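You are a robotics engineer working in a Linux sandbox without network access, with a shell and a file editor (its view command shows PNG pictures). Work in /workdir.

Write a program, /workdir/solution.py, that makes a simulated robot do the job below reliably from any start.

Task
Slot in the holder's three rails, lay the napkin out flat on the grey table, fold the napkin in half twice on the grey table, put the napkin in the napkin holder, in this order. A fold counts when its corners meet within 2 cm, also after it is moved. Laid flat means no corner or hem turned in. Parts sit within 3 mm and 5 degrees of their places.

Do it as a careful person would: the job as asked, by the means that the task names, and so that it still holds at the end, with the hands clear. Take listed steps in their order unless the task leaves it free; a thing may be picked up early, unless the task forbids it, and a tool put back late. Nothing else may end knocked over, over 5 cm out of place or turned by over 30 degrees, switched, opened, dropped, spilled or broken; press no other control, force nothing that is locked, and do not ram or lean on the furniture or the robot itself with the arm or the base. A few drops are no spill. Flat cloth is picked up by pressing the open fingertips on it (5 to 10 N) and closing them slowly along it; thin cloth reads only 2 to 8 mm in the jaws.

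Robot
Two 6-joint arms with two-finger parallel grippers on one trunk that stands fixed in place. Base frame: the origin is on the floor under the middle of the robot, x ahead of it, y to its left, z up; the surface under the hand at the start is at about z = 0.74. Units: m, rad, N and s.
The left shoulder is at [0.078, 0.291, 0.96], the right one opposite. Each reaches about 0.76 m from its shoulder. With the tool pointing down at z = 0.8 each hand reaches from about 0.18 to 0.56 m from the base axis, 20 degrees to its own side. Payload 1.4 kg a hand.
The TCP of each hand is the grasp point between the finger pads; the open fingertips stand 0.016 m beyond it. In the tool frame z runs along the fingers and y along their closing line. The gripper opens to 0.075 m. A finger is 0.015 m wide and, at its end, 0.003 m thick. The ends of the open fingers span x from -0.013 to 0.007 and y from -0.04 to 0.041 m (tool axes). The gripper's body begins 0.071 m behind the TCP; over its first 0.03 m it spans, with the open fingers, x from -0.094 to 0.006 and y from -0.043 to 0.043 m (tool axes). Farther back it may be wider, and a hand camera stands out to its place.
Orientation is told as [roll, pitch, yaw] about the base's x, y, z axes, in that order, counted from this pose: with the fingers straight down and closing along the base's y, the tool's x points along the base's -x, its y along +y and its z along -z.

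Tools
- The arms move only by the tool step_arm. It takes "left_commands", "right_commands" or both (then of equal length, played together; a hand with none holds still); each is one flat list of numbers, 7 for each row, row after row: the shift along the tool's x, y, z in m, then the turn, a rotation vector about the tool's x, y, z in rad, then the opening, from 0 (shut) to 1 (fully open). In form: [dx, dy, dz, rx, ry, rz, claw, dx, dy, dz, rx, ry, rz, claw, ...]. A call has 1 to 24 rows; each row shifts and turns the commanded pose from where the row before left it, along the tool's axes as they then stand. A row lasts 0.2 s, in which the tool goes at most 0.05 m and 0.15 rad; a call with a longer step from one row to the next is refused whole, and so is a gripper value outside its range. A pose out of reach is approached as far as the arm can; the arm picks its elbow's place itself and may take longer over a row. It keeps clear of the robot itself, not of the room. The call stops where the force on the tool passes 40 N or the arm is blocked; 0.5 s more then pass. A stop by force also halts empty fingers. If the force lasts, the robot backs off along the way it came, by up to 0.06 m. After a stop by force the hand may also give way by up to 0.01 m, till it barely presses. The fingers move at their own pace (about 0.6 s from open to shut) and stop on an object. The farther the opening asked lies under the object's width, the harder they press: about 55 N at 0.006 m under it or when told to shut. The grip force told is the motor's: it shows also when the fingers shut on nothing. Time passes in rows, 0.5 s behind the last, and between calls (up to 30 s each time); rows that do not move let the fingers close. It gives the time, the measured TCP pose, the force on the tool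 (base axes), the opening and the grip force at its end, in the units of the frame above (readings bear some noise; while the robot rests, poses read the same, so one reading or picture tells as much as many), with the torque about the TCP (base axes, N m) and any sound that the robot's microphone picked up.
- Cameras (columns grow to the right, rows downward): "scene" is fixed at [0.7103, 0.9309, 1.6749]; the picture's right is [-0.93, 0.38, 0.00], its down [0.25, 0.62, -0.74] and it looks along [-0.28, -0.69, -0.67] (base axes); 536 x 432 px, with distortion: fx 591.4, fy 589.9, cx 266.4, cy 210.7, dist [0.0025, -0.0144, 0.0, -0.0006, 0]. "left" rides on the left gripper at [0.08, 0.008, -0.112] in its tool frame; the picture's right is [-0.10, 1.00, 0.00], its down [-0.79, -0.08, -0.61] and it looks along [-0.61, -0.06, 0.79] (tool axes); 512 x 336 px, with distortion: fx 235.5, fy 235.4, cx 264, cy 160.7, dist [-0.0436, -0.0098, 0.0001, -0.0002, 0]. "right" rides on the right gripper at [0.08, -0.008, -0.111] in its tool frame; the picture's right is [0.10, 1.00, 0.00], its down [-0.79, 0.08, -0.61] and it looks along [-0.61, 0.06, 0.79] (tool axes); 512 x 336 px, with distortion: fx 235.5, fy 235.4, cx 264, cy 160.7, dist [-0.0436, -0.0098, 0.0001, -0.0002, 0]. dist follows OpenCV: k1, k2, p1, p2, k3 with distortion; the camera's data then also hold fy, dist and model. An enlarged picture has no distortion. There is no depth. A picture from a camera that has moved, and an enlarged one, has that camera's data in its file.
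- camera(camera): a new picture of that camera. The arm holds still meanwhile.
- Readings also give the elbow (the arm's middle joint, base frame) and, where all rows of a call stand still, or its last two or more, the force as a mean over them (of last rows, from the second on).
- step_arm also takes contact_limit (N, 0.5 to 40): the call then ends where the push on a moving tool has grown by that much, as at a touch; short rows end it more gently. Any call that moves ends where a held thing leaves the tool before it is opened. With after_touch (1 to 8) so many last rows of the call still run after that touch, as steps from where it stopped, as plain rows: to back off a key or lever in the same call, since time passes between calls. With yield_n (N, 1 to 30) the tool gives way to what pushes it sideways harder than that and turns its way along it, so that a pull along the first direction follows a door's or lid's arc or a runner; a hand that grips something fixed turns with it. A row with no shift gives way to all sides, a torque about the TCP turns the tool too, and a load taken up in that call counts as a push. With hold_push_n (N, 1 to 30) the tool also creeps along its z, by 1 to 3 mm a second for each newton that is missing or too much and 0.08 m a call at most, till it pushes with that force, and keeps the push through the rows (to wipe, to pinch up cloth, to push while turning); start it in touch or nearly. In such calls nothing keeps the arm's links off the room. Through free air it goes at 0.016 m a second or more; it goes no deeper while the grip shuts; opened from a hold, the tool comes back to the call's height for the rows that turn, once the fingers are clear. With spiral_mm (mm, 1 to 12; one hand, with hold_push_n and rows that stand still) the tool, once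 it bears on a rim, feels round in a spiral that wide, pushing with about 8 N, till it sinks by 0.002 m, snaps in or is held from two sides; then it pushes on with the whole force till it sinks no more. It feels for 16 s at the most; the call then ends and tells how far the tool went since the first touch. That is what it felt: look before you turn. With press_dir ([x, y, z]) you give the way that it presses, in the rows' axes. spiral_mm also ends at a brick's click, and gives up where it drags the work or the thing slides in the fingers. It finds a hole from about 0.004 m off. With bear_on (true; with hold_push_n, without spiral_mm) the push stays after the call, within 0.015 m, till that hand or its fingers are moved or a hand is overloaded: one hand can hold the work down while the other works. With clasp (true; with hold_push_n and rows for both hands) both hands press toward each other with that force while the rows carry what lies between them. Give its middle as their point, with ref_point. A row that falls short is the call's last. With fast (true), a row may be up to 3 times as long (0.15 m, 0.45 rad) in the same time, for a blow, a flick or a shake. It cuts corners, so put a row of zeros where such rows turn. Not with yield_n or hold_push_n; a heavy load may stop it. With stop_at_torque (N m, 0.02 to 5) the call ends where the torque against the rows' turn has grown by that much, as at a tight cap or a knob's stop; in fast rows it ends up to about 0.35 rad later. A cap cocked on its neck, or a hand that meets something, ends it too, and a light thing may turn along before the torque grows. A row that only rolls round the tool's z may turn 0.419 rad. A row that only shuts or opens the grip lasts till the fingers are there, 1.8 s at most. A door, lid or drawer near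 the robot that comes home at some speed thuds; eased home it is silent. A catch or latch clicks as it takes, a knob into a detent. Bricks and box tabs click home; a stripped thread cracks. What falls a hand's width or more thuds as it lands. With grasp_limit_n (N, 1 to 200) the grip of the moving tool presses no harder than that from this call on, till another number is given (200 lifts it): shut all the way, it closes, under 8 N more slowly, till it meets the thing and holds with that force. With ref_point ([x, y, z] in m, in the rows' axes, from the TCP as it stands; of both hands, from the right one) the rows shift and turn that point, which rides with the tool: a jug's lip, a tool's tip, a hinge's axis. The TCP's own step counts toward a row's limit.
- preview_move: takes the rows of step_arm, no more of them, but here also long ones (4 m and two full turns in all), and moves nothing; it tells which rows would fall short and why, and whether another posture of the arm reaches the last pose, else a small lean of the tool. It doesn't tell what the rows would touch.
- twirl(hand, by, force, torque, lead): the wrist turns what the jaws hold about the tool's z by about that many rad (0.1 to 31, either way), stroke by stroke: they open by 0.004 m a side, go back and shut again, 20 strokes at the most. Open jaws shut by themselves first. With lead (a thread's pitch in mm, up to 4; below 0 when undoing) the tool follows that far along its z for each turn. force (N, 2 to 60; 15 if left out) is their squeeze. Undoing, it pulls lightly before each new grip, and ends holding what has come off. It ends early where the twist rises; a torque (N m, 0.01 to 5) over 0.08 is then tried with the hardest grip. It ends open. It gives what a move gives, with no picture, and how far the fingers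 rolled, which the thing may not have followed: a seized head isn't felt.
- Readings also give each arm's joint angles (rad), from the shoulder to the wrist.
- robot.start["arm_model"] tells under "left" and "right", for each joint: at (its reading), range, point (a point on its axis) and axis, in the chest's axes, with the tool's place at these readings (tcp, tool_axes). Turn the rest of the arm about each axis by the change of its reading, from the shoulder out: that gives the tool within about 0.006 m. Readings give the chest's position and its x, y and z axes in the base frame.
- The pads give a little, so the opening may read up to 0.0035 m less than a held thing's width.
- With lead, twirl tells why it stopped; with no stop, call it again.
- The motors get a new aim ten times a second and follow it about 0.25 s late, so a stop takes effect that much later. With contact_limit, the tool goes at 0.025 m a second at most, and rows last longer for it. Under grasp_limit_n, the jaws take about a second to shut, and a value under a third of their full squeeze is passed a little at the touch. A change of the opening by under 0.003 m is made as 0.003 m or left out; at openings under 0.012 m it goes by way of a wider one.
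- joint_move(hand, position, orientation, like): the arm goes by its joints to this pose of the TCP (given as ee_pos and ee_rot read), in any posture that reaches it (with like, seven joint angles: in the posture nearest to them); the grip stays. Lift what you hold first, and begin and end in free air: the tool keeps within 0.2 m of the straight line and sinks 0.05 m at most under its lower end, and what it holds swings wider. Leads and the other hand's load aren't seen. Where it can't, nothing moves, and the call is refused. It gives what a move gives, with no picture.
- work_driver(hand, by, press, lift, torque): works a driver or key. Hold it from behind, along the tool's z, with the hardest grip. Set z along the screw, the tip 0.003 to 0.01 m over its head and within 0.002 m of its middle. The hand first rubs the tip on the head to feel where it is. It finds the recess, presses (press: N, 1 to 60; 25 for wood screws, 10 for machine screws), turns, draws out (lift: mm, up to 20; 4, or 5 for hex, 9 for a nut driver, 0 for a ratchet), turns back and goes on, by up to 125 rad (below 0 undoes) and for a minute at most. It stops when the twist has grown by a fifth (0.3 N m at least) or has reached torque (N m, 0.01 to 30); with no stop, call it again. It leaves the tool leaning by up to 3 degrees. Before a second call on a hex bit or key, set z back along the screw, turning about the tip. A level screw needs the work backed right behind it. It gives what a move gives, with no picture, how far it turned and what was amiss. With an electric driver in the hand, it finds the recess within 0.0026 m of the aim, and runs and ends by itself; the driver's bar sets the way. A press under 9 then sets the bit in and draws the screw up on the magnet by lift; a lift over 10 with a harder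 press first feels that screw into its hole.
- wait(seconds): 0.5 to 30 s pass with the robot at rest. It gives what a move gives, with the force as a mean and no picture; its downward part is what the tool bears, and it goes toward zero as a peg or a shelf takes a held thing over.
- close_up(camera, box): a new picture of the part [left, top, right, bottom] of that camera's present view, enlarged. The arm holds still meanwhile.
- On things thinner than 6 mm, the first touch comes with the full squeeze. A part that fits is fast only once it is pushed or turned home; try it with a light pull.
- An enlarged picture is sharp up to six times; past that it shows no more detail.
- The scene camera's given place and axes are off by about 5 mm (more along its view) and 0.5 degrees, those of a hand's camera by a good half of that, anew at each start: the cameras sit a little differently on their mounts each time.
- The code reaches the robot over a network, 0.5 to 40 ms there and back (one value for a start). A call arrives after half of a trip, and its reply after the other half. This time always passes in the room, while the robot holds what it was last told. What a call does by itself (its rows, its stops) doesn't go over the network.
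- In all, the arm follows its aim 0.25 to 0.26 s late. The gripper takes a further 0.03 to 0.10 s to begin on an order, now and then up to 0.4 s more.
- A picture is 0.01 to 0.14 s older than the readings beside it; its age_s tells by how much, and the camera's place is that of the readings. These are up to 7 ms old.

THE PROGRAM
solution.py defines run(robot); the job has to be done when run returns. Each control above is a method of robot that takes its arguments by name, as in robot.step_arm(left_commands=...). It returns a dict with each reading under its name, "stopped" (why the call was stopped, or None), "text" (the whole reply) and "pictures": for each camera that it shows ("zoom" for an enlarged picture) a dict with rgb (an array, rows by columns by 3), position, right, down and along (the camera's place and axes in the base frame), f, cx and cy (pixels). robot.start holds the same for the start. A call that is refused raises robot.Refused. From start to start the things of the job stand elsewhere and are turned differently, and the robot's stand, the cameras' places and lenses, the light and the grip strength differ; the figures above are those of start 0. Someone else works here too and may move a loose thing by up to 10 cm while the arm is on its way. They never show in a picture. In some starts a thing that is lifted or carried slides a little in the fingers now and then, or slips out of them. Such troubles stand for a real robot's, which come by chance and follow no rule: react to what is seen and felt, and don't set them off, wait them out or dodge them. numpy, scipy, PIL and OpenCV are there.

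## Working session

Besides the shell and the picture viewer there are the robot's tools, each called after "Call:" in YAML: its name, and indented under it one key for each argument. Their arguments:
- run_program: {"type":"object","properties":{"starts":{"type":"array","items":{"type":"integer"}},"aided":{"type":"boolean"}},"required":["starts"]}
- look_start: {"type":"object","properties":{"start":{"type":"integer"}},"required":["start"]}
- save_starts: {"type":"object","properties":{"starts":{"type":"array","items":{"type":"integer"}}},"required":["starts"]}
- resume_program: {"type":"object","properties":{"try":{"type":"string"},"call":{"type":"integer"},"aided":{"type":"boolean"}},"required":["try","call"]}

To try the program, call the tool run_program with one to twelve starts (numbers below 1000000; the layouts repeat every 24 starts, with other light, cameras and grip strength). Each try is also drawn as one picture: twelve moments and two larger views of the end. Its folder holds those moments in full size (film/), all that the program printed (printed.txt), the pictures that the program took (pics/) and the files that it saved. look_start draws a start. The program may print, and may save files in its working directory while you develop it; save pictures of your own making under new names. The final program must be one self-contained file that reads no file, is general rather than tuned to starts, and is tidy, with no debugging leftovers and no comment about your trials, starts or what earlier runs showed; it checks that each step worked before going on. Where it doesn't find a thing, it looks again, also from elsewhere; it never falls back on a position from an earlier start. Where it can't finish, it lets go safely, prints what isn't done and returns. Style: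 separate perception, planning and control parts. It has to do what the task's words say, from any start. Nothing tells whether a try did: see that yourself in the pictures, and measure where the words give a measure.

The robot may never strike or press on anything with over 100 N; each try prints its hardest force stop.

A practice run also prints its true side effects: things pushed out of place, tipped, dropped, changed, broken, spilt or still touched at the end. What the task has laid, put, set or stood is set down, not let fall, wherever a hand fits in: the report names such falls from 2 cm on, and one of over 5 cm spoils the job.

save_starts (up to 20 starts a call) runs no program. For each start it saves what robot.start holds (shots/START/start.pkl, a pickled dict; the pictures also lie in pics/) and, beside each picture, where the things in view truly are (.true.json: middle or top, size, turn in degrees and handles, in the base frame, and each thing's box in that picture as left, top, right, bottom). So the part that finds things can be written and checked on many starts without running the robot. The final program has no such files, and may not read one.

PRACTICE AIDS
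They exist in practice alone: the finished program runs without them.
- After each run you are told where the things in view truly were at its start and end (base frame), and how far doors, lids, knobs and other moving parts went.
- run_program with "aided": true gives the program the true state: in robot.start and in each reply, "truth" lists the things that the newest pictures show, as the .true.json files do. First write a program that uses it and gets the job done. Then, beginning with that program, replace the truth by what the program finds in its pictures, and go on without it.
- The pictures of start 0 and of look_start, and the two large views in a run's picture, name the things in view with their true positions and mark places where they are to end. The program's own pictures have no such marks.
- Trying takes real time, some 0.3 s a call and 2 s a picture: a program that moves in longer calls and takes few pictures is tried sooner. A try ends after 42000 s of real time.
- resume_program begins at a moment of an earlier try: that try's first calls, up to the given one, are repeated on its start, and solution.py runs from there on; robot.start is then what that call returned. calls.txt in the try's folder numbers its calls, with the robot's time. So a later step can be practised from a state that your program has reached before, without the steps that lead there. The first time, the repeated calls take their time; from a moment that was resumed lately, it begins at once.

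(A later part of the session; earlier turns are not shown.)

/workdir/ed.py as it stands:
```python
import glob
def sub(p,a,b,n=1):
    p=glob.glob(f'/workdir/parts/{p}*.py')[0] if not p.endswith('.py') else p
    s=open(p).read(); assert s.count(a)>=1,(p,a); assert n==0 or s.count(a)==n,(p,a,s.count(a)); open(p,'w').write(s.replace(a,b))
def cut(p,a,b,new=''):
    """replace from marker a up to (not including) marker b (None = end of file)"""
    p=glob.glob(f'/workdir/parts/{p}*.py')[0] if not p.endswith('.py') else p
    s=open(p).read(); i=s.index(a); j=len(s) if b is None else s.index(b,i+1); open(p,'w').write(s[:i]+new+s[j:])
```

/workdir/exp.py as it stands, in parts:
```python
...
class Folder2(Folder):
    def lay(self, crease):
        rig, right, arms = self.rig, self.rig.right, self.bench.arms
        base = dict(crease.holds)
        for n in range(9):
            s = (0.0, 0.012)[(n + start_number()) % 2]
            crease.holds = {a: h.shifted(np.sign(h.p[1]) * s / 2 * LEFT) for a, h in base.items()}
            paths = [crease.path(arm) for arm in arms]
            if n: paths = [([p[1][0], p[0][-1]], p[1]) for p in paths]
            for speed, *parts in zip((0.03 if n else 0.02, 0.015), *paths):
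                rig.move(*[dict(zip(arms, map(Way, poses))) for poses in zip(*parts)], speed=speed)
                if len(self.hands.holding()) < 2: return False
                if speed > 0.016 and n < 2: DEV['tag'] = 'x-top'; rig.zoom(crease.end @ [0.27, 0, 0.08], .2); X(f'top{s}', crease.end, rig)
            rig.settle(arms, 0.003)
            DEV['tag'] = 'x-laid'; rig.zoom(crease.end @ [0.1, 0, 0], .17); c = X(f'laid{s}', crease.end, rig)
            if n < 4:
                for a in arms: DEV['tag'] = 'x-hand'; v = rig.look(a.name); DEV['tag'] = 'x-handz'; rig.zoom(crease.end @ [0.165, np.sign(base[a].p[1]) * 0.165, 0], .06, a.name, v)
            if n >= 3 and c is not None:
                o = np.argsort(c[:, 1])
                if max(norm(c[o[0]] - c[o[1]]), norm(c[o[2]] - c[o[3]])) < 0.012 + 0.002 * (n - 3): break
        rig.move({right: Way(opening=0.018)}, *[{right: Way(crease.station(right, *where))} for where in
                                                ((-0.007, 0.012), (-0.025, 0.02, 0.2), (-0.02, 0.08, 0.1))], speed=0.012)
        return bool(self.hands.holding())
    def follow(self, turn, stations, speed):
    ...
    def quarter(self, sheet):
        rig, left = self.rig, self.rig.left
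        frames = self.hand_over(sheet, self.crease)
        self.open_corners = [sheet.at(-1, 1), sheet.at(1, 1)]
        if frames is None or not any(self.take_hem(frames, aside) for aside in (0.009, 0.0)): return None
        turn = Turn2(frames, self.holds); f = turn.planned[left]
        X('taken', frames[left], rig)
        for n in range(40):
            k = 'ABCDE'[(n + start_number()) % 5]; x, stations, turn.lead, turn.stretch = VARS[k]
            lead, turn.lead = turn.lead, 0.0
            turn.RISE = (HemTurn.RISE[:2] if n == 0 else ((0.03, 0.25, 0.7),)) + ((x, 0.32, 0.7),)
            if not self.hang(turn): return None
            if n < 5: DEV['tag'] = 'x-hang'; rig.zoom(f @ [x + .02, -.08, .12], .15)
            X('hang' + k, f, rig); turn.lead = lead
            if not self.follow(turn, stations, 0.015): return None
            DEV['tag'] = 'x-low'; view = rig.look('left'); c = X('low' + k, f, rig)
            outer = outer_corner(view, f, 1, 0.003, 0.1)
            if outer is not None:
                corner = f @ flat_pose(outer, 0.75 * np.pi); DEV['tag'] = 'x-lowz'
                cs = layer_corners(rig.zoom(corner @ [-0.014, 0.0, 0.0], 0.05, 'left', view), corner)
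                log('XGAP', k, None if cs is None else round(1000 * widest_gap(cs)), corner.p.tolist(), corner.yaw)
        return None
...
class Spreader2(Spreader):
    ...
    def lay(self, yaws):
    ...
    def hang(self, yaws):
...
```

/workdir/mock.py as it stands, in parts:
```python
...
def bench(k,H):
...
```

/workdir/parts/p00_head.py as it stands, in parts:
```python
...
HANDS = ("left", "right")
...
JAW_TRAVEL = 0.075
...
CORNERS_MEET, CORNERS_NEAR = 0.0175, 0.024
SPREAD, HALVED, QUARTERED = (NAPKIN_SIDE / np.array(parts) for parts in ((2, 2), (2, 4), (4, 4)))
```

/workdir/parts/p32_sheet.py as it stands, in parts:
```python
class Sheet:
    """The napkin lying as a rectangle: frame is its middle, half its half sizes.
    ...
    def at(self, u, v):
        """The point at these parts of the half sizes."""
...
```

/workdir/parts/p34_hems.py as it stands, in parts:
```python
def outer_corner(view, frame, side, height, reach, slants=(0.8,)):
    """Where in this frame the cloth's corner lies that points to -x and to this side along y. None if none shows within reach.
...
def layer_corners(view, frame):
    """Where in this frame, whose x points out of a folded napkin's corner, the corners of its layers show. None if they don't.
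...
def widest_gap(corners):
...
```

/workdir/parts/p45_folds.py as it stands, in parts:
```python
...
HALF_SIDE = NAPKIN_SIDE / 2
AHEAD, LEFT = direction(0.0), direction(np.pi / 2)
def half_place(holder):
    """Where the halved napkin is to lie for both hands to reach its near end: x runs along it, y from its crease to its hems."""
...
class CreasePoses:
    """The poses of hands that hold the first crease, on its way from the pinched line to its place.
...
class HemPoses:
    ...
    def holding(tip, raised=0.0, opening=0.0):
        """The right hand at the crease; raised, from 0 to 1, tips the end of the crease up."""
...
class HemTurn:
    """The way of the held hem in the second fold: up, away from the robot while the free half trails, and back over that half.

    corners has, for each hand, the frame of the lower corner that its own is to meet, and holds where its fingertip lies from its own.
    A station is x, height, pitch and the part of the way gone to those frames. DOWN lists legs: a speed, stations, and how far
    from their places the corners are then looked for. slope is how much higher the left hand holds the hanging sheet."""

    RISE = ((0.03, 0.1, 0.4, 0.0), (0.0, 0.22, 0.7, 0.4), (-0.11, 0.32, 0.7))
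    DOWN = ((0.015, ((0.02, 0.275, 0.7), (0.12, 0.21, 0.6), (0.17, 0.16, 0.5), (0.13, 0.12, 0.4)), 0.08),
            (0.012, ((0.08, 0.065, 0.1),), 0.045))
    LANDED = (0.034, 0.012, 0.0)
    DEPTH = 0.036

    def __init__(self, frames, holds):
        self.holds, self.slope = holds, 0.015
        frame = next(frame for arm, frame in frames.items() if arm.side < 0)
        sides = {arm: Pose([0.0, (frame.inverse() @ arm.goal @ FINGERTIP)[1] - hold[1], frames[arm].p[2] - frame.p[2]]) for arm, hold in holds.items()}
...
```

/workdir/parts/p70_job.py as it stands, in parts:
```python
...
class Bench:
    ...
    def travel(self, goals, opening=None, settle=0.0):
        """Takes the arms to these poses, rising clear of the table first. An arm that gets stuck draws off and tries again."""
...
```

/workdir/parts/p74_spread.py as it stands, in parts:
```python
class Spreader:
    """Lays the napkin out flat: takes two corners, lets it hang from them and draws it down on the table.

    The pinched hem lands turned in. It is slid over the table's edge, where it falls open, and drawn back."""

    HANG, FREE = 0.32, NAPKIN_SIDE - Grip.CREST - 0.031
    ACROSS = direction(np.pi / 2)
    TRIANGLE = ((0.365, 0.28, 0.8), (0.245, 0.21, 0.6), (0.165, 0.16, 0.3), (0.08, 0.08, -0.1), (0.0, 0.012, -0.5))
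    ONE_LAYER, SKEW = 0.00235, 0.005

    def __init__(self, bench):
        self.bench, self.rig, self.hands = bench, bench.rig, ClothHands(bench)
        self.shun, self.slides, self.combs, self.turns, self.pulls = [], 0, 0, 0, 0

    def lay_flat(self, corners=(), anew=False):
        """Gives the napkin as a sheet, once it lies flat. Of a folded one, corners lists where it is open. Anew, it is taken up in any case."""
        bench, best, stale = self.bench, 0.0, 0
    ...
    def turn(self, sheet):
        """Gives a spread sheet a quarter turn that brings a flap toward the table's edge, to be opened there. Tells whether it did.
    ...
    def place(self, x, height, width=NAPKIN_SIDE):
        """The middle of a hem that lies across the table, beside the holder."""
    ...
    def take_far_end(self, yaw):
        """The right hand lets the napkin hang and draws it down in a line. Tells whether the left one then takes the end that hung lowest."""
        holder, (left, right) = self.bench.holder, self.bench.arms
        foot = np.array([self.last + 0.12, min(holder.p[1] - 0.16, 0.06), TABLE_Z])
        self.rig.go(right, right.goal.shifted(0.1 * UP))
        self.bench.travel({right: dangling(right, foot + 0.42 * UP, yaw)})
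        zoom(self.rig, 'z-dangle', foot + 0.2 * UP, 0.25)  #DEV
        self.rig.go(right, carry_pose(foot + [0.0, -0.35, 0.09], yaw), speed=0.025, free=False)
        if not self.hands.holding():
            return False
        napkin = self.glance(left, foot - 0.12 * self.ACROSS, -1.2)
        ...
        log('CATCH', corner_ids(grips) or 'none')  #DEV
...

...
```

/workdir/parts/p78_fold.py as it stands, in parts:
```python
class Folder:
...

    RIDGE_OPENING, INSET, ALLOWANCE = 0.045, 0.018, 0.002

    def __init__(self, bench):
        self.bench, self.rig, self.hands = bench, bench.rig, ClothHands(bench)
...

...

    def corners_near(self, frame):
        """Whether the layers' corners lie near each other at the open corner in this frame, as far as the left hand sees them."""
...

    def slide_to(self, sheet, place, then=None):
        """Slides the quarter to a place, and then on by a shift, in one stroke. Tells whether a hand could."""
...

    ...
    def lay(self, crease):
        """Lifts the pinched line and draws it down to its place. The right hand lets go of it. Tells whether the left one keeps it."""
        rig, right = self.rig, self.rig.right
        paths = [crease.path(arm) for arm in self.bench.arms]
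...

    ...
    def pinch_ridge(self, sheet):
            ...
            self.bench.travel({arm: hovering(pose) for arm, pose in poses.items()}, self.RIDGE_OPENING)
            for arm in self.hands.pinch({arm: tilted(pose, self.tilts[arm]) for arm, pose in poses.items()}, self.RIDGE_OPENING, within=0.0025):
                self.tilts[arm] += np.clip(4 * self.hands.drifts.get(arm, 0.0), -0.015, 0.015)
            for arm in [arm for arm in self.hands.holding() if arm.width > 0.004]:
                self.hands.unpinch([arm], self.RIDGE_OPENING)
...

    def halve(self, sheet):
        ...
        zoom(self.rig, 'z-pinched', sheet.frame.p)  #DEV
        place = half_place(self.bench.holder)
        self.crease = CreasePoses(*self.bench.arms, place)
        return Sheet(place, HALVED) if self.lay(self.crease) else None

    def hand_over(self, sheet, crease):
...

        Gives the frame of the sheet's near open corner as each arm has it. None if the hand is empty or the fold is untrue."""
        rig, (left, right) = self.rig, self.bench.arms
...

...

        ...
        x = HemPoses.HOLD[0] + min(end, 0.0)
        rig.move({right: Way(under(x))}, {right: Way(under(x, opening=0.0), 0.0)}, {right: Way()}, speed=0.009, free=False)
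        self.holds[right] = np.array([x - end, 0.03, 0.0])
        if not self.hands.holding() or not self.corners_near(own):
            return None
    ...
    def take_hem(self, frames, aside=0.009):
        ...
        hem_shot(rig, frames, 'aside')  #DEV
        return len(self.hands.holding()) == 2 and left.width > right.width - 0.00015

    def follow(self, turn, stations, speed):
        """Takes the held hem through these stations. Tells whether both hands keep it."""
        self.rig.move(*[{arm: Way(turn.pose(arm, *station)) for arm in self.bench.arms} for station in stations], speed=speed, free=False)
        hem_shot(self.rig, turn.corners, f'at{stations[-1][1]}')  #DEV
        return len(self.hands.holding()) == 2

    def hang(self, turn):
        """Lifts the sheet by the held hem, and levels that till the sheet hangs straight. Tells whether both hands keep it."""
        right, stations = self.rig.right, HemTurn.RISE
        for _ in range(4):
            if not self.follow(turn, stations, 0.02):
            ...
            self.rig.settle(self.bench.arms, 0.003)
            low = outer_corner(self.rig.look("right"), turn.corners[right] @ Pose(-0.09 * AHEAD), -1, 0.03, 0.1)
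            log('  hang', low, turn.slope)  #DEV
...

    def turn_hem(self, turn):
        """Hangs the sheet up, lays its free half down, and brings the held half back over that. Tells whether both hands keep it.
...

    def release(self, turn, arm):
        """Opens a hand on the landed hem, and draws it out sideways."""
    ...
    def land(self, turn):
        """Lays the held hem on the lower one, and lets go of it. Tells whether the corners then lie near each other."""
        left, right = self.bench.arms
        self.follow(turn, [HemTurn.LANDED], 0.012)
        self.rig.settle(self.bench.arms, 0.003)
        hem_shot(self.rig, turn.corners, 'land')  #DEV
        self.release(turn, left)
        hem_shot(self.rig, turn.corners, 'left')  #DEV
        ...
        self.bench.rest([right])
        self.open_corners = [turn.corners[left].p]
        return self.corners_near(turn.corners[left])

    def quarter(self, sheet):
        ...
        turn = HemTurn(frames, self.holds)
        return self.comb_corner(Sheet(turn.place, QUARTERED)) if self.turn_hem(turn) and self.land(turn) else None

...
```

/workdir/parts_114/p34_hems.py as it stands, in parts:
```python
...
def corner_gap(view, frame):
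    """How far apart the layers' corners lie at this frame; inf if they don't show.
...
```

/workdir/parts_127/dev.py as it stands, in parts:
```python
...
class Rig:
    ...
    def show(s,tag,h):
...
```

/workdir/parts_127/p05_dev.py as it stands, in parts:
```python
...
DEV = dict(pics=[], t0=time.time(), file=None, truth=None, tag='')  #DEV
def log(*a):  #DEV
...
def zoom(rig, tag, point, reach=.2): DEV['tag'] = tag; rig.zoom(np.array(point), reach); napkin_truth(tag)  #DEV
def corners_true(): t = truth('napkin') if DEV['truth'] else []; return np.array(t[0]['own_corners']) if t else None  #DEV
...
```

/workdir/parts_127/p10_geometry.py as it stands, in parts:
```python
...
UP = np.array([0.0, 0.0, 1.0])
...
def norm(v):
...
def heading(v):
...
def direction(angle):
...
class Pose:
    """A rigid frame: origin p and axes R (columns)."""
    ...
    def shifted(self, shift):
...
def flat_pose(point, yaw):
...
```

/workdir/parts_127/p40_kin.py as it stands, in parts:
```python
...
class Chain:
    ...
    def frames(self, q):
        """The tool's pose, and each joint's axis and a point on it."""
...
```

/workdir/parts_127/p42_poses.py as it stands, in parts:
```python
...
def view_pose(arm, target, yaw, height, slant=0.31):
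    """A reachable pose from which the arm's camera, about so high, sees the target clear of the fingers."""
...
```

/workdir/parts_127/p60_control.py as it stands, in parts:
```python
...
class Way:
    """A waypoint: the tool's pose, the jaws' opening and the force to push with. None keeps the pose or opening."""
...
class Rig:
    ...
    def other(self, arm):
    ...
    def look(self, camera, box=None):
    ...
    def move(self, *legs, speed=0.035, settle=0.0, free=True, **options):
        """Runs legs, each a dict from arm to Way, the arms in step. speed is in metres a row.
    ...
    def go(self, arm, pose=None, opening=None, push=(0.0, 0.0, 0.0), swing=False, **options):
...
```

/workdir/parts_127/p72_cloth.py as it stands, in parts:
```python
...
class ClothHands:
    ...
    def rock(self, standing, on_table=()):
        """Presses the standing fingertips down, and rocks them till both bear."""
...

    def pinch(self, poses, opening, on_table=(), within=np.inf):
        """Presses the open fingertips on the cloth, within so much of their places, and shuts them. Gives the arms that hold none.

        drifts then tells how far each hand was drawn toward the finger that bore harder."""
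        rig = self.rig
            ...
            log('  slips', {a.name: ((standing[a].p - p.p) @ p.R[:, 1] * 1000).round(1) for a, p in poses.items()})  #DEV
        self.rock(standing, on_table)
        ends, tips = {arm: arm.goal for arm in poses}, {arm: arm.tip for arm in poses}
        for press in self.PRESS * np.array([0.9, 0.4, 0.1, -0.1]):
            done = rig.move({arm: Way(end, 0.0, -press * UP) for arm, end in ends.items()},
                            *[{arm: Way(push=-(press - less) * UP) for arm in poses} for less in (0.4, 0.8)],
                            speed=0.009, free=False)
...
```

```bash
cd /workdir && cp -r parts parts_129 && grep -n "CORNERS_" parts/*.py | cut -c1-170 && python - <<'EOF'
from ed import *
# generic corner gap
cut('p78','    def corners_near(self, frame):','    def slide_to(','''    def corner_gap(self, camera, frame, side=1, reach=0.08):
        """How far apart the layers' corners show at the open corner in this frame, which points to -x and to this side along y.

        Corners that don't show are taken to lie only just near enough."""
        DEV['tag'] = 'w-gap'  #DEV
        view = self.rig.look(camera) if camera in HANDS else self.rig.zoom(frame.p, 0.17)
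        outer, corners = outer_corner(view, frame, side, 0.003, reach), None
        if outer is not None:
            corner = frame @ flat_pose(outer, side * 0.75 * np.pi)
            DEV['tag'] = 's-gap'  #DEV
            corners = layer_corners(self.rig.zoom(corner @ [-0.014, 0.0, 0.0], 0.05, camera, view) if camera in HANDS else view, corner)
        c = corners_true(); c = c if c is None else c[np.linalg.norm(c - frame.p, axis=1) < .14]; log('GAP', 'f' if camera == 'scene' else 'l' if reach > .09 else 'm', 99 if corners is None else round(1000 * widest_gap(corners)), 'true', 0 if c is None or not len(c) else round(1000 * widest_gap(c)))  #DEV
        return CORNERS_NEAR - 0.001 if corners is None else widest_gap(corners)

''')
sub('p78','''        """Lifts the pinched line and draws it down to its place. The right hand lets go of it. Tells whether the left one keeps it."""
''','''        """Lifts the pinched line and draws it down to its place. If the corners then lie near each other, the right hand lets go.

        Tells whether they do, and the left hand keeps the crease."""
''')
sub('p78','''        rig.move({right: Way(opening=0.018)}, *[{right: Way(crease.station(right, *where))} for where in''','''        if any(self.corner_gap("scene", crease.end @ flat_pose([HALF_SIDE, -side * HALF_SIDE, 0.0], np.pi), side) > CORNERS_NEAR for side in (-1, 1)):
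            return False
        rig.move({right: Way(opening=0.018)}, *[{right: Way(crease.station(right, *where))} for where in''')
sub('p78','''        place = half_place(self.bench.holder)
        self.crease = CreasePoses(*self.bench.arms, place)
        return Sheet(place, HALVED) if self.lay(self.crease) else None
''','''        half = Sheet(half_place(self.bench.holder), HALVED)
        self.crease, self.open_corners = CreasePoses(*self.bench.arms, half.frame), [half.at(-1, 1), half.at(1, 1)]
        return half if self.lay(self.crease) else None
''')
sub('p78','''        self.open_corners = [sheet.at(-1, 1), sheet.at(1, 1)]
        if frames''','''        if frames''')
sub('p78',' None if the hand is empty or the fold is untrue."""',' None if the hand is empty or the corner doesn\'t show."""')
sub('p78','if not self.hands.holding() or not self.corners_near(own):','if not self.hands.holding():')
sub('p78','''        return len(self.hands.holding()) == 2 and left.width > right.width - 0.00015

''','''        return self.holds_hem()

    def holds_hem(self):
        """Whether the right hand holds the crease, and the left one two flat layers."""
        left, right = self.bench.arms
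        return len(self.hands.holding()) == 2 and np.clip(self.TWO_LAYERS, right.width - 0.00025, right.width + 0.00005) < left.width < self.BUNCH

''')
sub('p78','    RIDGE_OPENING, INSET, ALLOWANCE = 0.045, 0.018, 0.002\n','    RIDGE_OPENING, INSET, ALLOWANCE = 0.045, 0.018, 0.002\n    TWO_LAYERS, BUNCH = 0.00185, 0.004\n')
sub('p78','if arm.width > 0.004]','if arm.width > self.BUNCH]')
sub('p78','''f'at{stations[-1][1]}')  #DEV
        return len(self.hands.holding()) == 2
''','''f'at{stations[-1][1]}')  #DEV
        return self.holds_hem()
''')
sub('p78','''    def hang(self, turn):
        """Lifts the sheet by the held hem, and levels that till the sheet hangs straight. Tells whether both hands keep it."""
        right, stations = self.rig.right, HemTurn.RISE
''','''    def hang(self, turn, stations):
        """Lifts the sheet by the held hem, and levels that till the sheet hangs straight. Tells whether both hands keep it."""
''')
sub('p78','turn.corners[right] @ Pose(-0.09 * AHEAD)','turn.corners[self.rig.right] @ Pose(-0.09 * AHEAD)')
cut('p78','    def turn_hem(self, turn):','    def release(','''    def trail(self, turn):
        """Hangs the sheet up and lays its free half down, over again till that half's corners lie near each other. Tells whether they do."""
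        stations = HemTurn.RISE
        for within in np.linspace(0.012, CORNERS_NEAR, 5):
            if not self.hang(turn, stations) or not self.follow(turn, HemTurn.TRAIL, 0.015):
                return False
            if self.corner_gap("left", turn.corners[self.rig.left], reach=0.1) < within:
                return True
            stations = HemTurn.RISE_AGAIN
        return False

    def aim(self, turn, reach):
        """Aims each hand at the corner that it sees under its own, within this reach of its place."""
        turn.aim({arm: outer_corner(self.rig.look(arm.name), turn.corners[arm], arm.side, 0.002, reach, slants)
                  for arm, slants in zip(self.bench.arms, ((0.35, 2.8), (0.8,)))})

''')
sub('p78','''        left, right = self.bench.arms
        self.follow(turn, [HemTurn.LANDED], 0.012)
''','''        left, right = self.bench.arms
        for reach, station in ((0.1, HemTurn.OVER), (0.045, HemTurn.LANDED)):
            self.aim(turn, reach)
            self.follow(turn, [station], 0.012)
''')
sub('p78','''        self.open_corners = [turn.corners[left].p]
        return self.corners_near(turn.corners[left])
''','''        corner = turn.corners[left]
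        self.open_corners = [corner.p]
        self.bench.travel({left: view_pose(left, corner @ [0.033, -0.033, 0.0], -1.0, 0.3, 0.3) or left.goal}, JAW_TRAVEL)
        return self.corner_gap("left", corner) < CORNERS_NEAR
''')
sub('p78','if self.turn_hem(turn) and','if self.trail(turn) and')
sub('p45','''the part of the way gone to those frames. DOWN lists legs: a speed, stations, and how far
    from their places the corners are then looked for. slope is how much higher the left hand holds the hanging sheet."""''','''the part of the way gone to those frames.
    slope is how much higher the left hand holds the hanging sheet."""''')
cut('p45','    DOWN = (','    DEPTH','''    RISE_AGAIN = ((0.03, 0.25, 0.7), RISE[-1])
    TRAIL = ((0.02, 0.275, 0.7), (0.12, 0.21, 0.6), (0.17, 0.16, 0.5), (0.13, 0.12, 0.4))
    OVER, LANDED = (0.08, 0.065, 0.1), (0.037, 0.012, 0.0)
''')
# tension + slow closing for the ridge
sub('p72','''    def pinch(self, poses, opening, on_table=(), within=np.inf):
        """Presses the open fingertips on the cloth, within so much of their places, and shuts them. Gives the arms that hold none.

        drifts then tells''','''    def pinch(self, poses, opening, on_table=(), within=np.inf, apart=0.0):
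        """Presses the open fingertips on the cloth, within so much of their places, and shuts them. Gives the arms that hold none.

        With apart, each hand first draws away from the other by so much and shuts more slowly, for one ridge to rise between them.
        drifts then tells''')
sub('p72','''        self.rock(standing, on_table)
        ends,''','''        self.rock(standing, on_table)
        if apart:
            rig.move({arm: Way(arm.goal.shifted(apart * direction(heading(arm.tip - rig.other(arm).tip))), push=-0.9 * self.PRESS * UP)
                      for arm in poses}, speed=0.003, free=False)
        ends,''')
sub('p72','''                            speed=0.009, free=False)
            if done''','''                            speed=0.0045 if apart else 0.009, free=False)
            if done''')
sub('p78','within=0.0025)','within=0.0025, apart=0.007)')
sub('p74','ONE_LAYER, SKEW = 0.00235, 0.005','ONE_LAYER, SKEW = 0.00235, 0.0075')
EOF
sed -i 's/^CORNERS_MEET, CORNERS_NEAR = \(.*\)0.024/CORNERS_MEET, CORNERS_NEAR = \10.02/; s/^CORNERS_NEAR = 0.024/CORNERS_NEAR = 0.02/' parts/p00*; cat parts/p00*; cat st.py; grep -n "def plan_shear" -A22 parts/p44*
```

```text
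parts/p00_head.py:36:CORNERS_MEET, CORNERS_NEAR = 0.0175, 0.024
parts/p34_hems.py:64:    DEBUG['step'] = steps[(short > CORNERS_MEET) & (short < 0.045)].max(initial=0)  #DEV
parts/p34_hems.py:65:    return (steps[(short > CORNERS_MEET) & (short < 0.045)] > 0.03).any()
parts/p78_fold.py:38:        return corners is None or widest_gap(corners) < CORNERS_NEAR
parts/p78_fold.py:321:        sheet = self.bench.check_quarter(arm, inside, (0.3, 0.0), CORNERS_MEET)
parts/p78_fold.py:335:            sheet = sheet and bench.check_quarter(right, sheet.frame, (0.8, 0.3), CORNERS_MEET)
"""Builds the napkin holder, spreads the napkin, folds it twice and puts it in the holder."""

import copy
import itertools

import cv2
import numpy as np
from scipy import ndimage, signal
from scipy.spatial.transform import Rotation

HANDS = ("left", "right")
PATIENCE = 5000.0
TABLE_Z, TABLE_BEFORE = 0.74, 0.29
NEAREST_X = 0.21
STAND_FRONT, STAND_Z, STAND_HALF = 0.16, 0.82, 0.03

# The holder, measured from the middle of its underside.
BASE_HALF, BASE_TOP = 0.127, 0.008
MIRROR_HALF = 0.104
POST_AT, POST_HALF, POST_TOP = 0.115, 0.010, 0.038
CHEEK_TOP = 0.0275
PEARL_Z, PEARL_RADIUS = 0.0445, 0.007
PEARLS = np.array([[x, y, PEARL_Z] for x in (-POST_AT, POST_AT) for y in (-POST_AT, POST_AT)])

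RAIL_LENGTH, RAIL_WIDTH, RAIL_HEIGHT = 0.208, 0.012, 0.024
RAIL_HALF = np.array([RAIL_LENGTH, RAIL_WIDTH, RAIL_HEIGHT]) / 2
LYING_HALF = RAIL_HALF[[0, 2, 1]]
DEBUG = {}  #DEV

JAW_TRAVEL = 0.075
FINGERTIP = np.array([-0.003, 0.0, 0.016])
FINGER_SHAPE = ((0.005, 0, 0.016), (0.005, 0.003, 0.016), (-0.010, 0, 0.016), (0.015, 0.016, -0.05),
                (0.017, 0.019, -0.069), (-0.05, 0, -0.069), (0.0, 0.019, -0.075))

NAPKIN_SIDE = 0.33
CORNERS_MEET, CORNERS_NEAR = 0.0175, 0.02
SPREAD, HALVED, QUARTERED = (NAPKIN_SIDE / np.array(parts) for parts in ((2, 2), (2, 4), (4, 4)))
import sys,glob,re
for d in sorted(glob.glob('runs/'+sys.argv[1])):
    out=[]; real=''
    for l in open(d+'/log.txt'):
        if l.startswith('    t='): real=l.split()[1][5:]
        elif l.startswith('NAPKIN check'): out.append(' >'+re.search(r'open (\S+)',l)[1][1:]+' |')
        elif l.startswith('NAPKIN z-let'): out.append(' let'+re.search(r'open (\S+)',l)[1][1:])
        elif l.startswith('GRIPS'): out.append(' '+l.split()[-1].replace('away','A').replace('toward','T'))
        elif l.startswith(('TOW','SHORT','TAKE','FIX','SLIDE','COMB','FLAT')): out.append(' '+l.split()[0]+('@'+real)*l.startswith('FLAT'))
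        elif l.startswith(('CATCH','APEX')): out.append(' '+l[0].lower()+''.join(l.split()[1:2]))
        elif l.startswith(('SHEAR','SKEW','STEP')): out.append(' '+l[:2].lower()+l.split()[1][:4])
        elif l.startswith('MEND '): out.append(' m'+l.split()[1])
        elif l.startswith('GAP '): out.append(' '+l.split()[1][0]+l.split()[2]+'/'+l.split()[-1])
        elif l.startswith('FOLD {'): out.append(' pinch'+'L'*('left' in l)+'R'*('right' in l))
        elif l.startswith(('FOLD1','FOLD2','PUT','DONE','HALT','FOLD no','ERROR','watchdog')): out.append(' '+re.sub(r'\.? +',' ',l.strip())[:50])
        elif 'TEXT' in l and 'left the tool' not in l:
            w=' !'+('body' if 'body' in l else 'other' if 'other arm' in l else 'blocked' if 'blocked' in l else 'force' if 'force' in l else 'sound' if 'sound' in l or 'thud' in l else 'joint')
            if out[-1:]!=[w]: out.append(w)
    print(d.split('start')[-1]+':',''.join(out),f'[{real}]')
193:def plan_shear(arms, sheet, by, holder):
194-    """A stroke of both hands that draws out one diagonal of the spread napkin, to add so much to its skew. None if the arms can't."""
195-    strokes = {}
196-    for arm in arms:
197-        spot = sheet.at(-0.66 * arm.side * np.sign(by), 0.66 * arm.side)
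198-        motion = Pose((0.009 + 0.7 * abs(by)) * unit(spot - sheet.frame.p))
199-        strokes[arm] = stroke(arm, spot, motion, -arm.side * np.array([0.7, 0.4, 1.0, 0.0]), holder)
200-    return strokes if all(strokes.values()) else None
201-
202-
203-class Comb:
204-    """Strokes of both hands that push a spread napkin's near hem over the table's edge, and pull it back by the far one.
205-
206-    ends has, for each hand, the near and the far end of the cloth in its lane."""
207-
208-    INSET = 0.045
209-
210-    def __init__(self, arms, napkin, holder):
211-        self.holder, self.edge = holder, holder.p[0] - TABLE_BEFORE
212-        x, y, _ = napkin.points.T
213-        self.ends = {}
214-        for arm in arms:
215-            lane = napkin.centre[1] + np.clip(np.ptp(y[np.abs(x - napkin.centre[0]) < 0.004]) / 2 - 0.065, 0.075, 0.095) * arm.side
```

```bash
cd /workdir && python st.py '129_*' | cut -c1-700; python st.py '128_*' | cut -c1-1000; sed -n 1,192p parts/p44*
```

```text
360:  >.37 | U:1 U:2 c0 a01 !joint >.47 | U:d ca a01 !joint >.62 | COMB >.73 | T:12 !other !body !other !joint >.92 | COMB >.95 | FLAT@1685 sk4 pinchLR FOLD1 True f5/3 watchdog [2989]
362:  >.32 | U:- c1 a10 >.78 | COMB >.98 | sh-3 >.99 | FLAT@843 sk1 pinchLR FOLD1 True f5/5 watchdog [2990]
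363:  >.36 | U:- c0 a01 !joint >.73 | COMB >.98 | >.96 | sh-5 >.99 | FLAT@967 sk1 pinchLR FOLD1 True f27/26 FOLD2 False >.52 | U:- c3 a30 >.78 | COMB >.98 | >.9 | SLIDE-SQUARE >.88 | COMB >.99 | FLAT@2165 sk0 pinchLR FOLD1 True f5/2 watchdog [2988]
366:  >.32 | U:- c0 a01 >.79 | COMB T*:ab !joint >.37 | U:b U:2 c3 a30 >.74 | COMB !body >.97 | >.93 | SLIDE-SQUARE >.91 | COMB !body >.96 | Tf:32 !joint >.74 | COMB >.97 | sh-3 >.99 | FLAT@1995 sk4 pinchLR FOLD1 True f5/6 watchdog [2996]
367:  >.34 | U:- c1 a1d !joint >.67 | COMB >.88 | SLIDE-SQUARE >.9 | >.9 | COMB >.98 | FLAT@1094 sk0 pinchLR FOLD1 True watchdog [2988]
368:  >.33 | U:- cb a10 !joint >.54 | COMB >.84 | >.75 | Tf:12 !joint >.77 | COMB >.0 | sh-5 >.0 | FLAT@1419 sk3 pinchLR FOLD1 True f5/6 watchdog [2982]
370:  >.33 | U:c c0 a01 !joint >.46 | U:b c0 a0- !other !joint !other TAKE TOW >.29 | U:2 c3 a3- >.37 | U:d c1 a10 !joint >.47 | U:- c2 a2 TOW >.24 | U:- U:- cnone TOW >.2 | U:d cnone TOW >.17 | U:a c0 a0 TOW >.26 | U:c watchdog [2999]
371:  >.27 | U:- c0 a01 >.78 | COMB >.98 | FLAT@767 sk7 pinchLR FOLD1 True f6/7 watchdog [2997]
373:  >.33 | U:- c0 a01 >.84 | COMB >.98 | FLAT@788 sk4 pinchLR FOLD1 True watchdog [2994]
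375:  >.3 | U:- c0 a01 >.7 | COMB !body >.86 | >.76 | COMB >.95 | >.96 | sh-9 >.0 | FLAT@1167 sk2 pinchLR FOLD1 True f5/8 watchdog [2998]
376:  >.36 | U:- c1 a10 !joint >.7 | COMB >.97 | sh-2 >.98 | FLAT@887 sk3 pinchLR FOLD1 True f5/6 !joint watchdog [2998]
379:  >.33 | U:- c0 a01 !joint >.8 | COMB >.98 | >.95 | COMB >.97 | sh-10 >.99 | FLAT@1126 sk5 pinchLR FOLD1 True f5/3 !joint watchdog [2981]
317:  >.3 | U:- c0 a01 >.54 | U:- c0 a0d >.25 | U:a U:a cnone TOW >.2 | U:c c0 a03 >.78 | COMB >.96 | FLAT@1862 sk9 pinchLR FOLD1 True f17/16 m26/27 FOLD2 False >.26 | U:- c- a2- >.63 | T:2- >.36 | U:- c0 a0 TOW >.26 | U:b watchdog [3000]
318:  >.32 | U:- c0 a01 >.86 | COMB >.84 | COMB >.83 | COMB >.69 | COMB T:b2 >.92 | COMB >.94 | >.91 | COMB !body >.95 | >.89 | COMB >.97 | sh-6 >.99 | FLAT@1715 sk5 pinchLR FOLD1 True f5/12 m22/34 >.26 | SLIDE FOLD2 True >.26 | SLIDE >.26 | >.26 | t21/34 PUT False >.26 | U:b c0 a03 >.55 | COMB U:1 c3 a32 >.24 | U:- cnone TOW >.22 | watchdog [3000]
319:  >.34 | U:a cd TOW >.32 | U:b c2 a1d >.33 | U:- cb a1c !other TAKE TOW >.29 | U:2 cd TAKE TOW >.32 | U:- c2 a23 !other >.53 | COMB !other >.75 | T*:23 >.67 | COMB >.77 | SLIDE >.73 | T:c3 >.71 | COMB !other >.8 | SLIDE >.83 | >.82 | COMB >.0 | sh-4 >.0 | FLAT@2832 sk1 pinchLR FOLD1 True f5/6 watchdog [2993]
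321:  >.35 | U:- c1 a10 >.8 | COMB >.0 | sh-3 >.0 | >.97 | COMB >.99 | FLAT@941 sk2 pinchLR FOLD1 True f9/17 m16/21 >.26 | SLIDE FOLD2 True >.26 | SLIDE >.25 | >.25 | t12/24 st0.02 >.24 | h11/28 st0.01 DONE [1724]
322:  >.33 | U:d c1 a2- >.29 | U:- cnone TOW >.28 | U:- U:b cc a32 >.41 | U:- cd !body a3 TOW >.3 | U:- c3 a32 >.82 | COMB >.97 | sh-4 >.99 | FLAT@2016 sk2 pinchLR FOLD1 True FOLD2 False >.49 | U:- U:0 c2 a21 >.29 | U:- cb a0c >.32 | U:3 c1 watchdog [3000]
323:  >.27 | U:- c1 a0b >.77 | COMB >.98 | FLAT@731 sk2 pinchLR FOLD1 True f7/6 m33/42 FOLD2 False >.27 | U:- U:0 c1 a12 >.79 | COMB >.98 | sh-5 >.99 | FLAT@1761 sk1 pinchLR FOLD1 True f5/6 m13/13 >.26 | SLIDE FOLD2 True >.27 | SLIDE >.26 | >.26 | t14/13 st0.00 >.26 | h5/13 st0.00 DONE [2322]
325:  >.33 | U:- U:2 c- a01 >.56 | U:- c0 a0d >.81 | COMB >.98 | FLAT@1225 sk5 pinchLR FOLD1 True f7/7 m21/21 >.26 | SLIDE FOLD2 True >.26 | SLIDE >.26 | >.26 | t22/22 PUT False >.26 | U:- U:0 c2 a2d >.27 | U:c c0 a01 >.75 | COMB >.96 | >.94 | COMB >.99 | sh-7 >.99 | FLAT@2650 sk3 pinchLR FOLD1 True f5/7 m35/33 FOLD2 False >.26 | U:- watchdog [2995]
330:  >.37 | U:- c0 a01 >.71 | COMB >.99 | >.98 | >.94 | COMB >.97 | sh-9 >.0 | FLAT@946 sk2 pinchLR FOLD1 True f5/7 m22/21 >.26 | SLIDE FOLD2 True >.26 | SLIDE >.26 | >.26 | t23/24 PUT False >.26 | U:b c- a0- >.33 | U:- c2 a23 >.79 | COMB >.98 | FLAT@2503 sk3 pinchLR FOLD1 True f10/11 m35/33 FOLD2 False >.26 | U:d c0 watchdog [2999]
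332:  >.35 | U:- c0 a01 >.75 | COMB >.95 | sh12 >.98 | FLAT@740 sk5 pinchLR FOLD1 True f5/6 m6/10 >.26 | SLIDE FOLD2 True >.26 | SLIDE >.26 | >.26 | t10/10 st0.00 >.26 | h11/12 st0.00 DONE [1521]
334:  >.31 | U:- ca a01 >.54 | COMB >.8 | SLIDE >.8 | SLIDE >.79 | Tf*:d2 >.63 | COMB >.8 | SLIDE >.8 | T*:d2 >.7 | COMB >.8 | T*:d2 >.72 | COMB >.79 | T*:d2 >.72 | COMB >.8 | U:- c3 a30 >.49 | COMB >.52 | U:a cc a21 >.79 | COMB >.98 | FLAT@2519 sk7 pinchLR FOLD1 True f18/22 m47/90 FOLD2 False >.31 | U:1 c1 watchdog [3000]
343:  >.34 | U:- c0 TAKE TOW >.35 | U:a c2 a23 >.61 | T:2d >.35 | U:2 c0 a0 TOW >.29 | U:3 U:1 c0 a0d >.69 | COMB >.95 | >.95 | FLAT@2000 sk3 pinchLR FOLD1 True f43/48 FOLD2 False >.51 | U:- ca a03 >.68 | COMB >.97 | >.95 | COMB >.98 | sh-5 >.0 | Tf*:23 >.8 | COMB >.99 | FLAT@2880 sk1 pinchLR FOLD1 True watchdog [2998]
346:  >.33 | U:d cb a12 >.64 | COMB >.98 | >.95 | SLIDE-SQUARE >.96 | FLAT@777 sk1 pinchLR FOLD1 True f31/30 FOLD2 False >.51 | U:d c2 a23 >.75 | COMB >.98 | FLAT@1525 sk6 pinchLR FOLD1 True f27/25 FOLD2 False >.5 | U:- c0 a0 TOW >.25 | U:- U:1 c3 a32 TOW >.26 | U:- cnone TOW >.24 | U:a c2 a23 >.33 | U:- c1 a21 >.75 | COMB watchdog [2998]


# =============================================================================
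# Planning: where to take the napkin
# =============================================================================

class Grip:
    """A pinch of cloth next to a tip of its outline. It raises a pleat along the hem that runs most nearly toward `toward`.

    Wide jaws take all layers, narrow ones often just the uppermost."""

    WIDE, NARROW, CREST = 0.068, 0.046, 0.046

    def __init__(self, arm, corner, toward, opening):
        self.arm, self.corner, self.toward, self.opening = arm, corner, toward, opening
        self.pose, self.cost = None, np.inf

    @property
    def point(self):
        return self.pose @ FINGERTIP

    @property
    def at_corner(self):
        return self.corner.flaw < 2.6

    @property
    def hem(self):
        return max(self.corner.hems, key=lambda hem: hem @ self.toward) if self.at_corner else self.toward

    @property
    def yaw(self):
        """The hand's yaw at which the hem runs across, toward the other hand."""
        return tool_yaw(self.pose) + wrap(-self.arm.side * np.pi / 2 - heading(self.hem))

    @property
    def yaw_ahead(self):
        """The hand's yaw, within the wrist's reach, at which the hem runs most nearly away from the robot."""
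        return np.clip(0.6 + wrap(tool_yaw(self.pose) - heading(self.hem) - 0.6), -0.7, 1.9)

    def plan(self, cloth, holder, lean=0.0):
        """Finds how the hand can stand at the tip, and where. Tells whether it can."""
        point = at_height(self.corner.point + 0.06 * self.corner.inward - 0.028 * self.hem, TABLE_Z)
        self.pose, self.cost = pinch_pose(self.arm, point, heading(self.hem), 1.6, holder, lean)
        if self.cost > 0.6:
            pose, cost = pinch_pose(self.arm, point, heading(-self.hem), 0.55, holder, -lean)
            if cost + 0.3 < self.cost:
                self.pose, self.cost = pose, cost + 0.3
        return self.pose is not None and self.place(cloth, holder)

    def place(self, cloth, holder, margin=0.006):
        """Shifts the pinch to the place nearest to the tip that has both fingers on the cloth. Tells whether there is one."""
        tip, closing = self.corner.point, self.pose.R[:, 1]
        inset = self.CREST - margin if self.at_corner else self.opening / 2 + 0.003
        pads = np.array([side * inset * closing + s * unit(np.cross(closing, UP)) for side in (-1, 1) for s in (-0.006, 0.006)])
        shifts = Chart((-0.07, -0.07), (0.07, 0.07), 0.002).points(0.0).reshape(-1, 3)
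        depth = ndimage.distance_transform_edt(cloth) * TABLE_CHART.cell
        index = TABLE_CHART.index((tip + shifts)[:, None] + pads)
        fits = ndimage.map_coordinates(depth, np.moveaxis(index, -1, 0), order=1).min(axis=1) > margin
        fits &= np.abs(holder.inverse() @ ((tip + shifts)[:, None] + pads))[..., :2].max(axis=-1).min(axis=1) > BASE_HALF + 0.012
        fits &= ((tip + shifts)[:, None] + pads)[..., 0].min(axis=1) > holder.p[0] - TABLE_BEFORE + 0.005
        return fits.any() and self.stand_at(tip + shifts[fits][np.linalg.norm(shifts[fits], axis=1).argmin()], holder)

    def stand_at(self, point, holder):
        pose = tip_pose(at_height(point, TABLE_Z), self.pose.R)
        if not can_pinch(self.arm, pose, holder):
            pose = pinch_pose(self.arm, pose @ FINGERTIP, tool_yaw(pose), 0.27, holder)[0]
        self.pose = self.pose if pose is None else pose
        return pose is not None


class EndGrip(Grip):
    """A pinch across the end of a napkin that lies in a line, whether that end is flat or rolled."""

    at_corner = False

    def place(self, cloth, holder, margin=0.038):
        points = TABLE_CHART.point(np.argwhere(cloth), TABLE_Z)
        points = points[np.linalg.norm(points - self.corner.point, axis=1) < 0.08]
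        tip = min(points, key=self.toward.dot, default=self.corner.point)
        ring = points[np.abs(np.linalg.norm(points - tip, axis=1) - margin) < 0.003]
        return len(ring) > 0 and self.stand_at(ring.mean(axis=0), holder)


def backed_off(pose, back=0.09):
    return pose.shifted(-back * pose.R[:, 2])


def hovering(pose):
    return pose.shifted(0.08 * UP)


def grip_choices(napkin):
    """The corner-like tips, and the outermost points all round."""
    choices = [corner for corner in napkin.corners if corner.flaw < 3.5]
    for angle in np.arange(0, 2 * np.pi, np.pi / 8):
        tip = napkin.points[(napkin.points @ direction(angle)).argmax()]
        if all(norm(tip - other.point) > 0.03 for other in choices):
            inward = unit(napkin.points[np.linalg.norm(napkin.points - tip, axis=1) < 0.04].mean(axis=0) - tip)
            choices.append(Corner(tip, inward, (rot(0.7 * UP) @ inward, rot(-0.7 * UP) @ inward), 4.5))
    return choices


def hem_side(napkin, one, two):
    """The direction, square to the line between two tips, in which less cloth lies beyond it, and how far that reaches."""
    normal = unit(np.cross(two.point - one.point, UP))
    return min(((sign * normal, ((napkin.points - one.point) @ (sign * normal)).max()) for sign in (1, -1)), key=lambda side: side[1])


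def tip_cost(corner, shun):
    """Small for a tip that looks like one of the napkin's own corners. shun lists places, each with a cost of its own."""
    return 2.25 * np.log(np.clip(corner.flaw, 0.8, 4.5)) + sum(cost for place, cost in shun if norm(corner.point - place) < 0.06)


def likely_hems(napkin, shun):
    """Pairs of tips, the left one first, each with a cost that is small if they may well be the corners of one hem."""
    pairs, share = [], napkin.area / NAPKIN_SIDE ** 2
    for one, two in itertools.combinations(sorted(grip_choices(napkin), key=lambda corner: -corner.point[1]), 2):
        spare = norm(two.point - one.point) - NAPKIN_SIDE
        if spare > -0.18:
            cost = share * (47 * hem_side(napkin, one, two)[1] + 36 * max(0.0, -spare)) + 66 * np.clip(spare - 0.01, 0.0, 0.1)
            pairs.append((cost + tip_cost(one, shun) + tip_cost(two, shun) + 3 * share * unit(two.point - one.point)[1], one, two))
    return sorted(pairs, key=lambda pair: pair[0])


def choose_grips(napkin, hems, arms, holder):
    """The cost of the likeliest of these hems that the hands reach, and a grip for each hand on it, or no grips."""
    best = (np.inf, [])
    for cost, one, two in hems[:12]:
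        line, outer = unit(two.point - one.point), hem_side(napkin, one, two)[0]
        if cost > best[0] or line[1] > -0.1:
            continue
        grips = [Grip(arm, corner, unit(arm.side * line + 0.35 * outer * (corner.flaw < 2.6)), Grip.WIDE) for arm, corner in zip(arms, (one, two))]
        for lean in (0.0, 0.3, 0.6):
            if not all(grip.plan(napkin.mask, holder, lean) for grip in grips):
                break
            if clearance({grip.arm: grip.pose for grip in grips}) > 0.035:
                best = min(best, (cost + sum(2 * max(0.0, grip.cost - 0.4) for grip in grips), grips), key=lambda pair: pair[0])
                break
    return best


def bring_within_reach(napkin, one, two, holder):
    """The motion of the napkin on the table that sets these two tips abreast before the hands, beside the holder."""
    turn = Pose().turned(np.clip(wrap(np.pi / 2 - heading(one.point - two.point)), -0.8, 0.8) * UP, napkin.centre)
    tips, points = turn @ np.array([one.point, two.point]), turn @ napkin.points
    ahead = max(np.clip(tips[:, 0].mean(), 0.32, 0.47) - tips[:, 0].mean(), holder.p[0] - TABLE_BEFORE - 0.03 - points[:, 0].min())
    aside = min(-0.06 - tips[:, 1].mean(), holder.p[1] - BASE_HALF - 0.03 - points[:, 1].max())
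    return turn.shifted([ahead, aside, 0.0])


def stroke(arm, spot, motion, yaws, holder, then=None):
    """The arm's poses that take a spot on the table along with a motion, and then on by a shift. None if it can't.

    It begins at the first of these yaws that will do."""
    frames = [Pose(spot).toward(motion @ Pose(spot), part) for part in (0.0, 0.33, 0.67, 1.0)]
    frames += [frames[-1].shifted(part * then) for part in (0.33, 0.67, 1.0) if then is not None]
    for yaw in yaws:
        poses = [pinch_pose(arm, frame.p, yaw + frame.yaw, 0.0, holder, np.interp(frame.p[0], (0.29, 0.39), (-0.4, 0.0)))[0]
                 for frame in frames]
        if None not in poses:
            return poses
    return None


def plan_slide(arms, spots, motion, holder, then=None):
    """One arm's stroke that takes one of these spots along with a motion, and then on by a shift. None if no arm can."""
    for spot in spots:
        middle = (2 * spot + motion @ spot) / 3
        for arm in sorted(arms, key=lambda arm: norm(spot + motion @ spot - 2 * arm.chain.base)):
            yaws = heading(outward(arm, middle)) - motion.yaw / 2 + np.array([0.0, 0.5, -0.5, 1.0, -1.0, 1.5, -1.5])
            poses = stroke(arm, spot, motion, yaws, holder, then)
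            if poses:
                return {arm: poses}
    return None


def plan_turn(arms, frames, holder):
    """Strokes of both hands that take the spread napkin from each of these frames to the next. None if the arms can't."""
    strokes = []
    for begin, end in zip(frames, frames[1:]):
        motion = end @ begin.inverse()
        for across in np.pi / 2 - motion.yaw / 2 + np.array([0.0, 0.3, -0.3, 0.6, 0.9]):
            both = {arm: stroke(arm, begin.p + 0.115 * arm.side * direction(across), motion,
                                -motion.yaw / 2 - arm.side * np.array([0.3, 0.6, 0.0, 0.9]), holder) for arm in arms}
            if all(both.values()) and min(clearance(dict(zip(both, poses))) for poses in zip(*both.values())) > 0.03:
                strokes.append(both)
                break
        else:
            return None
    return strokes
```

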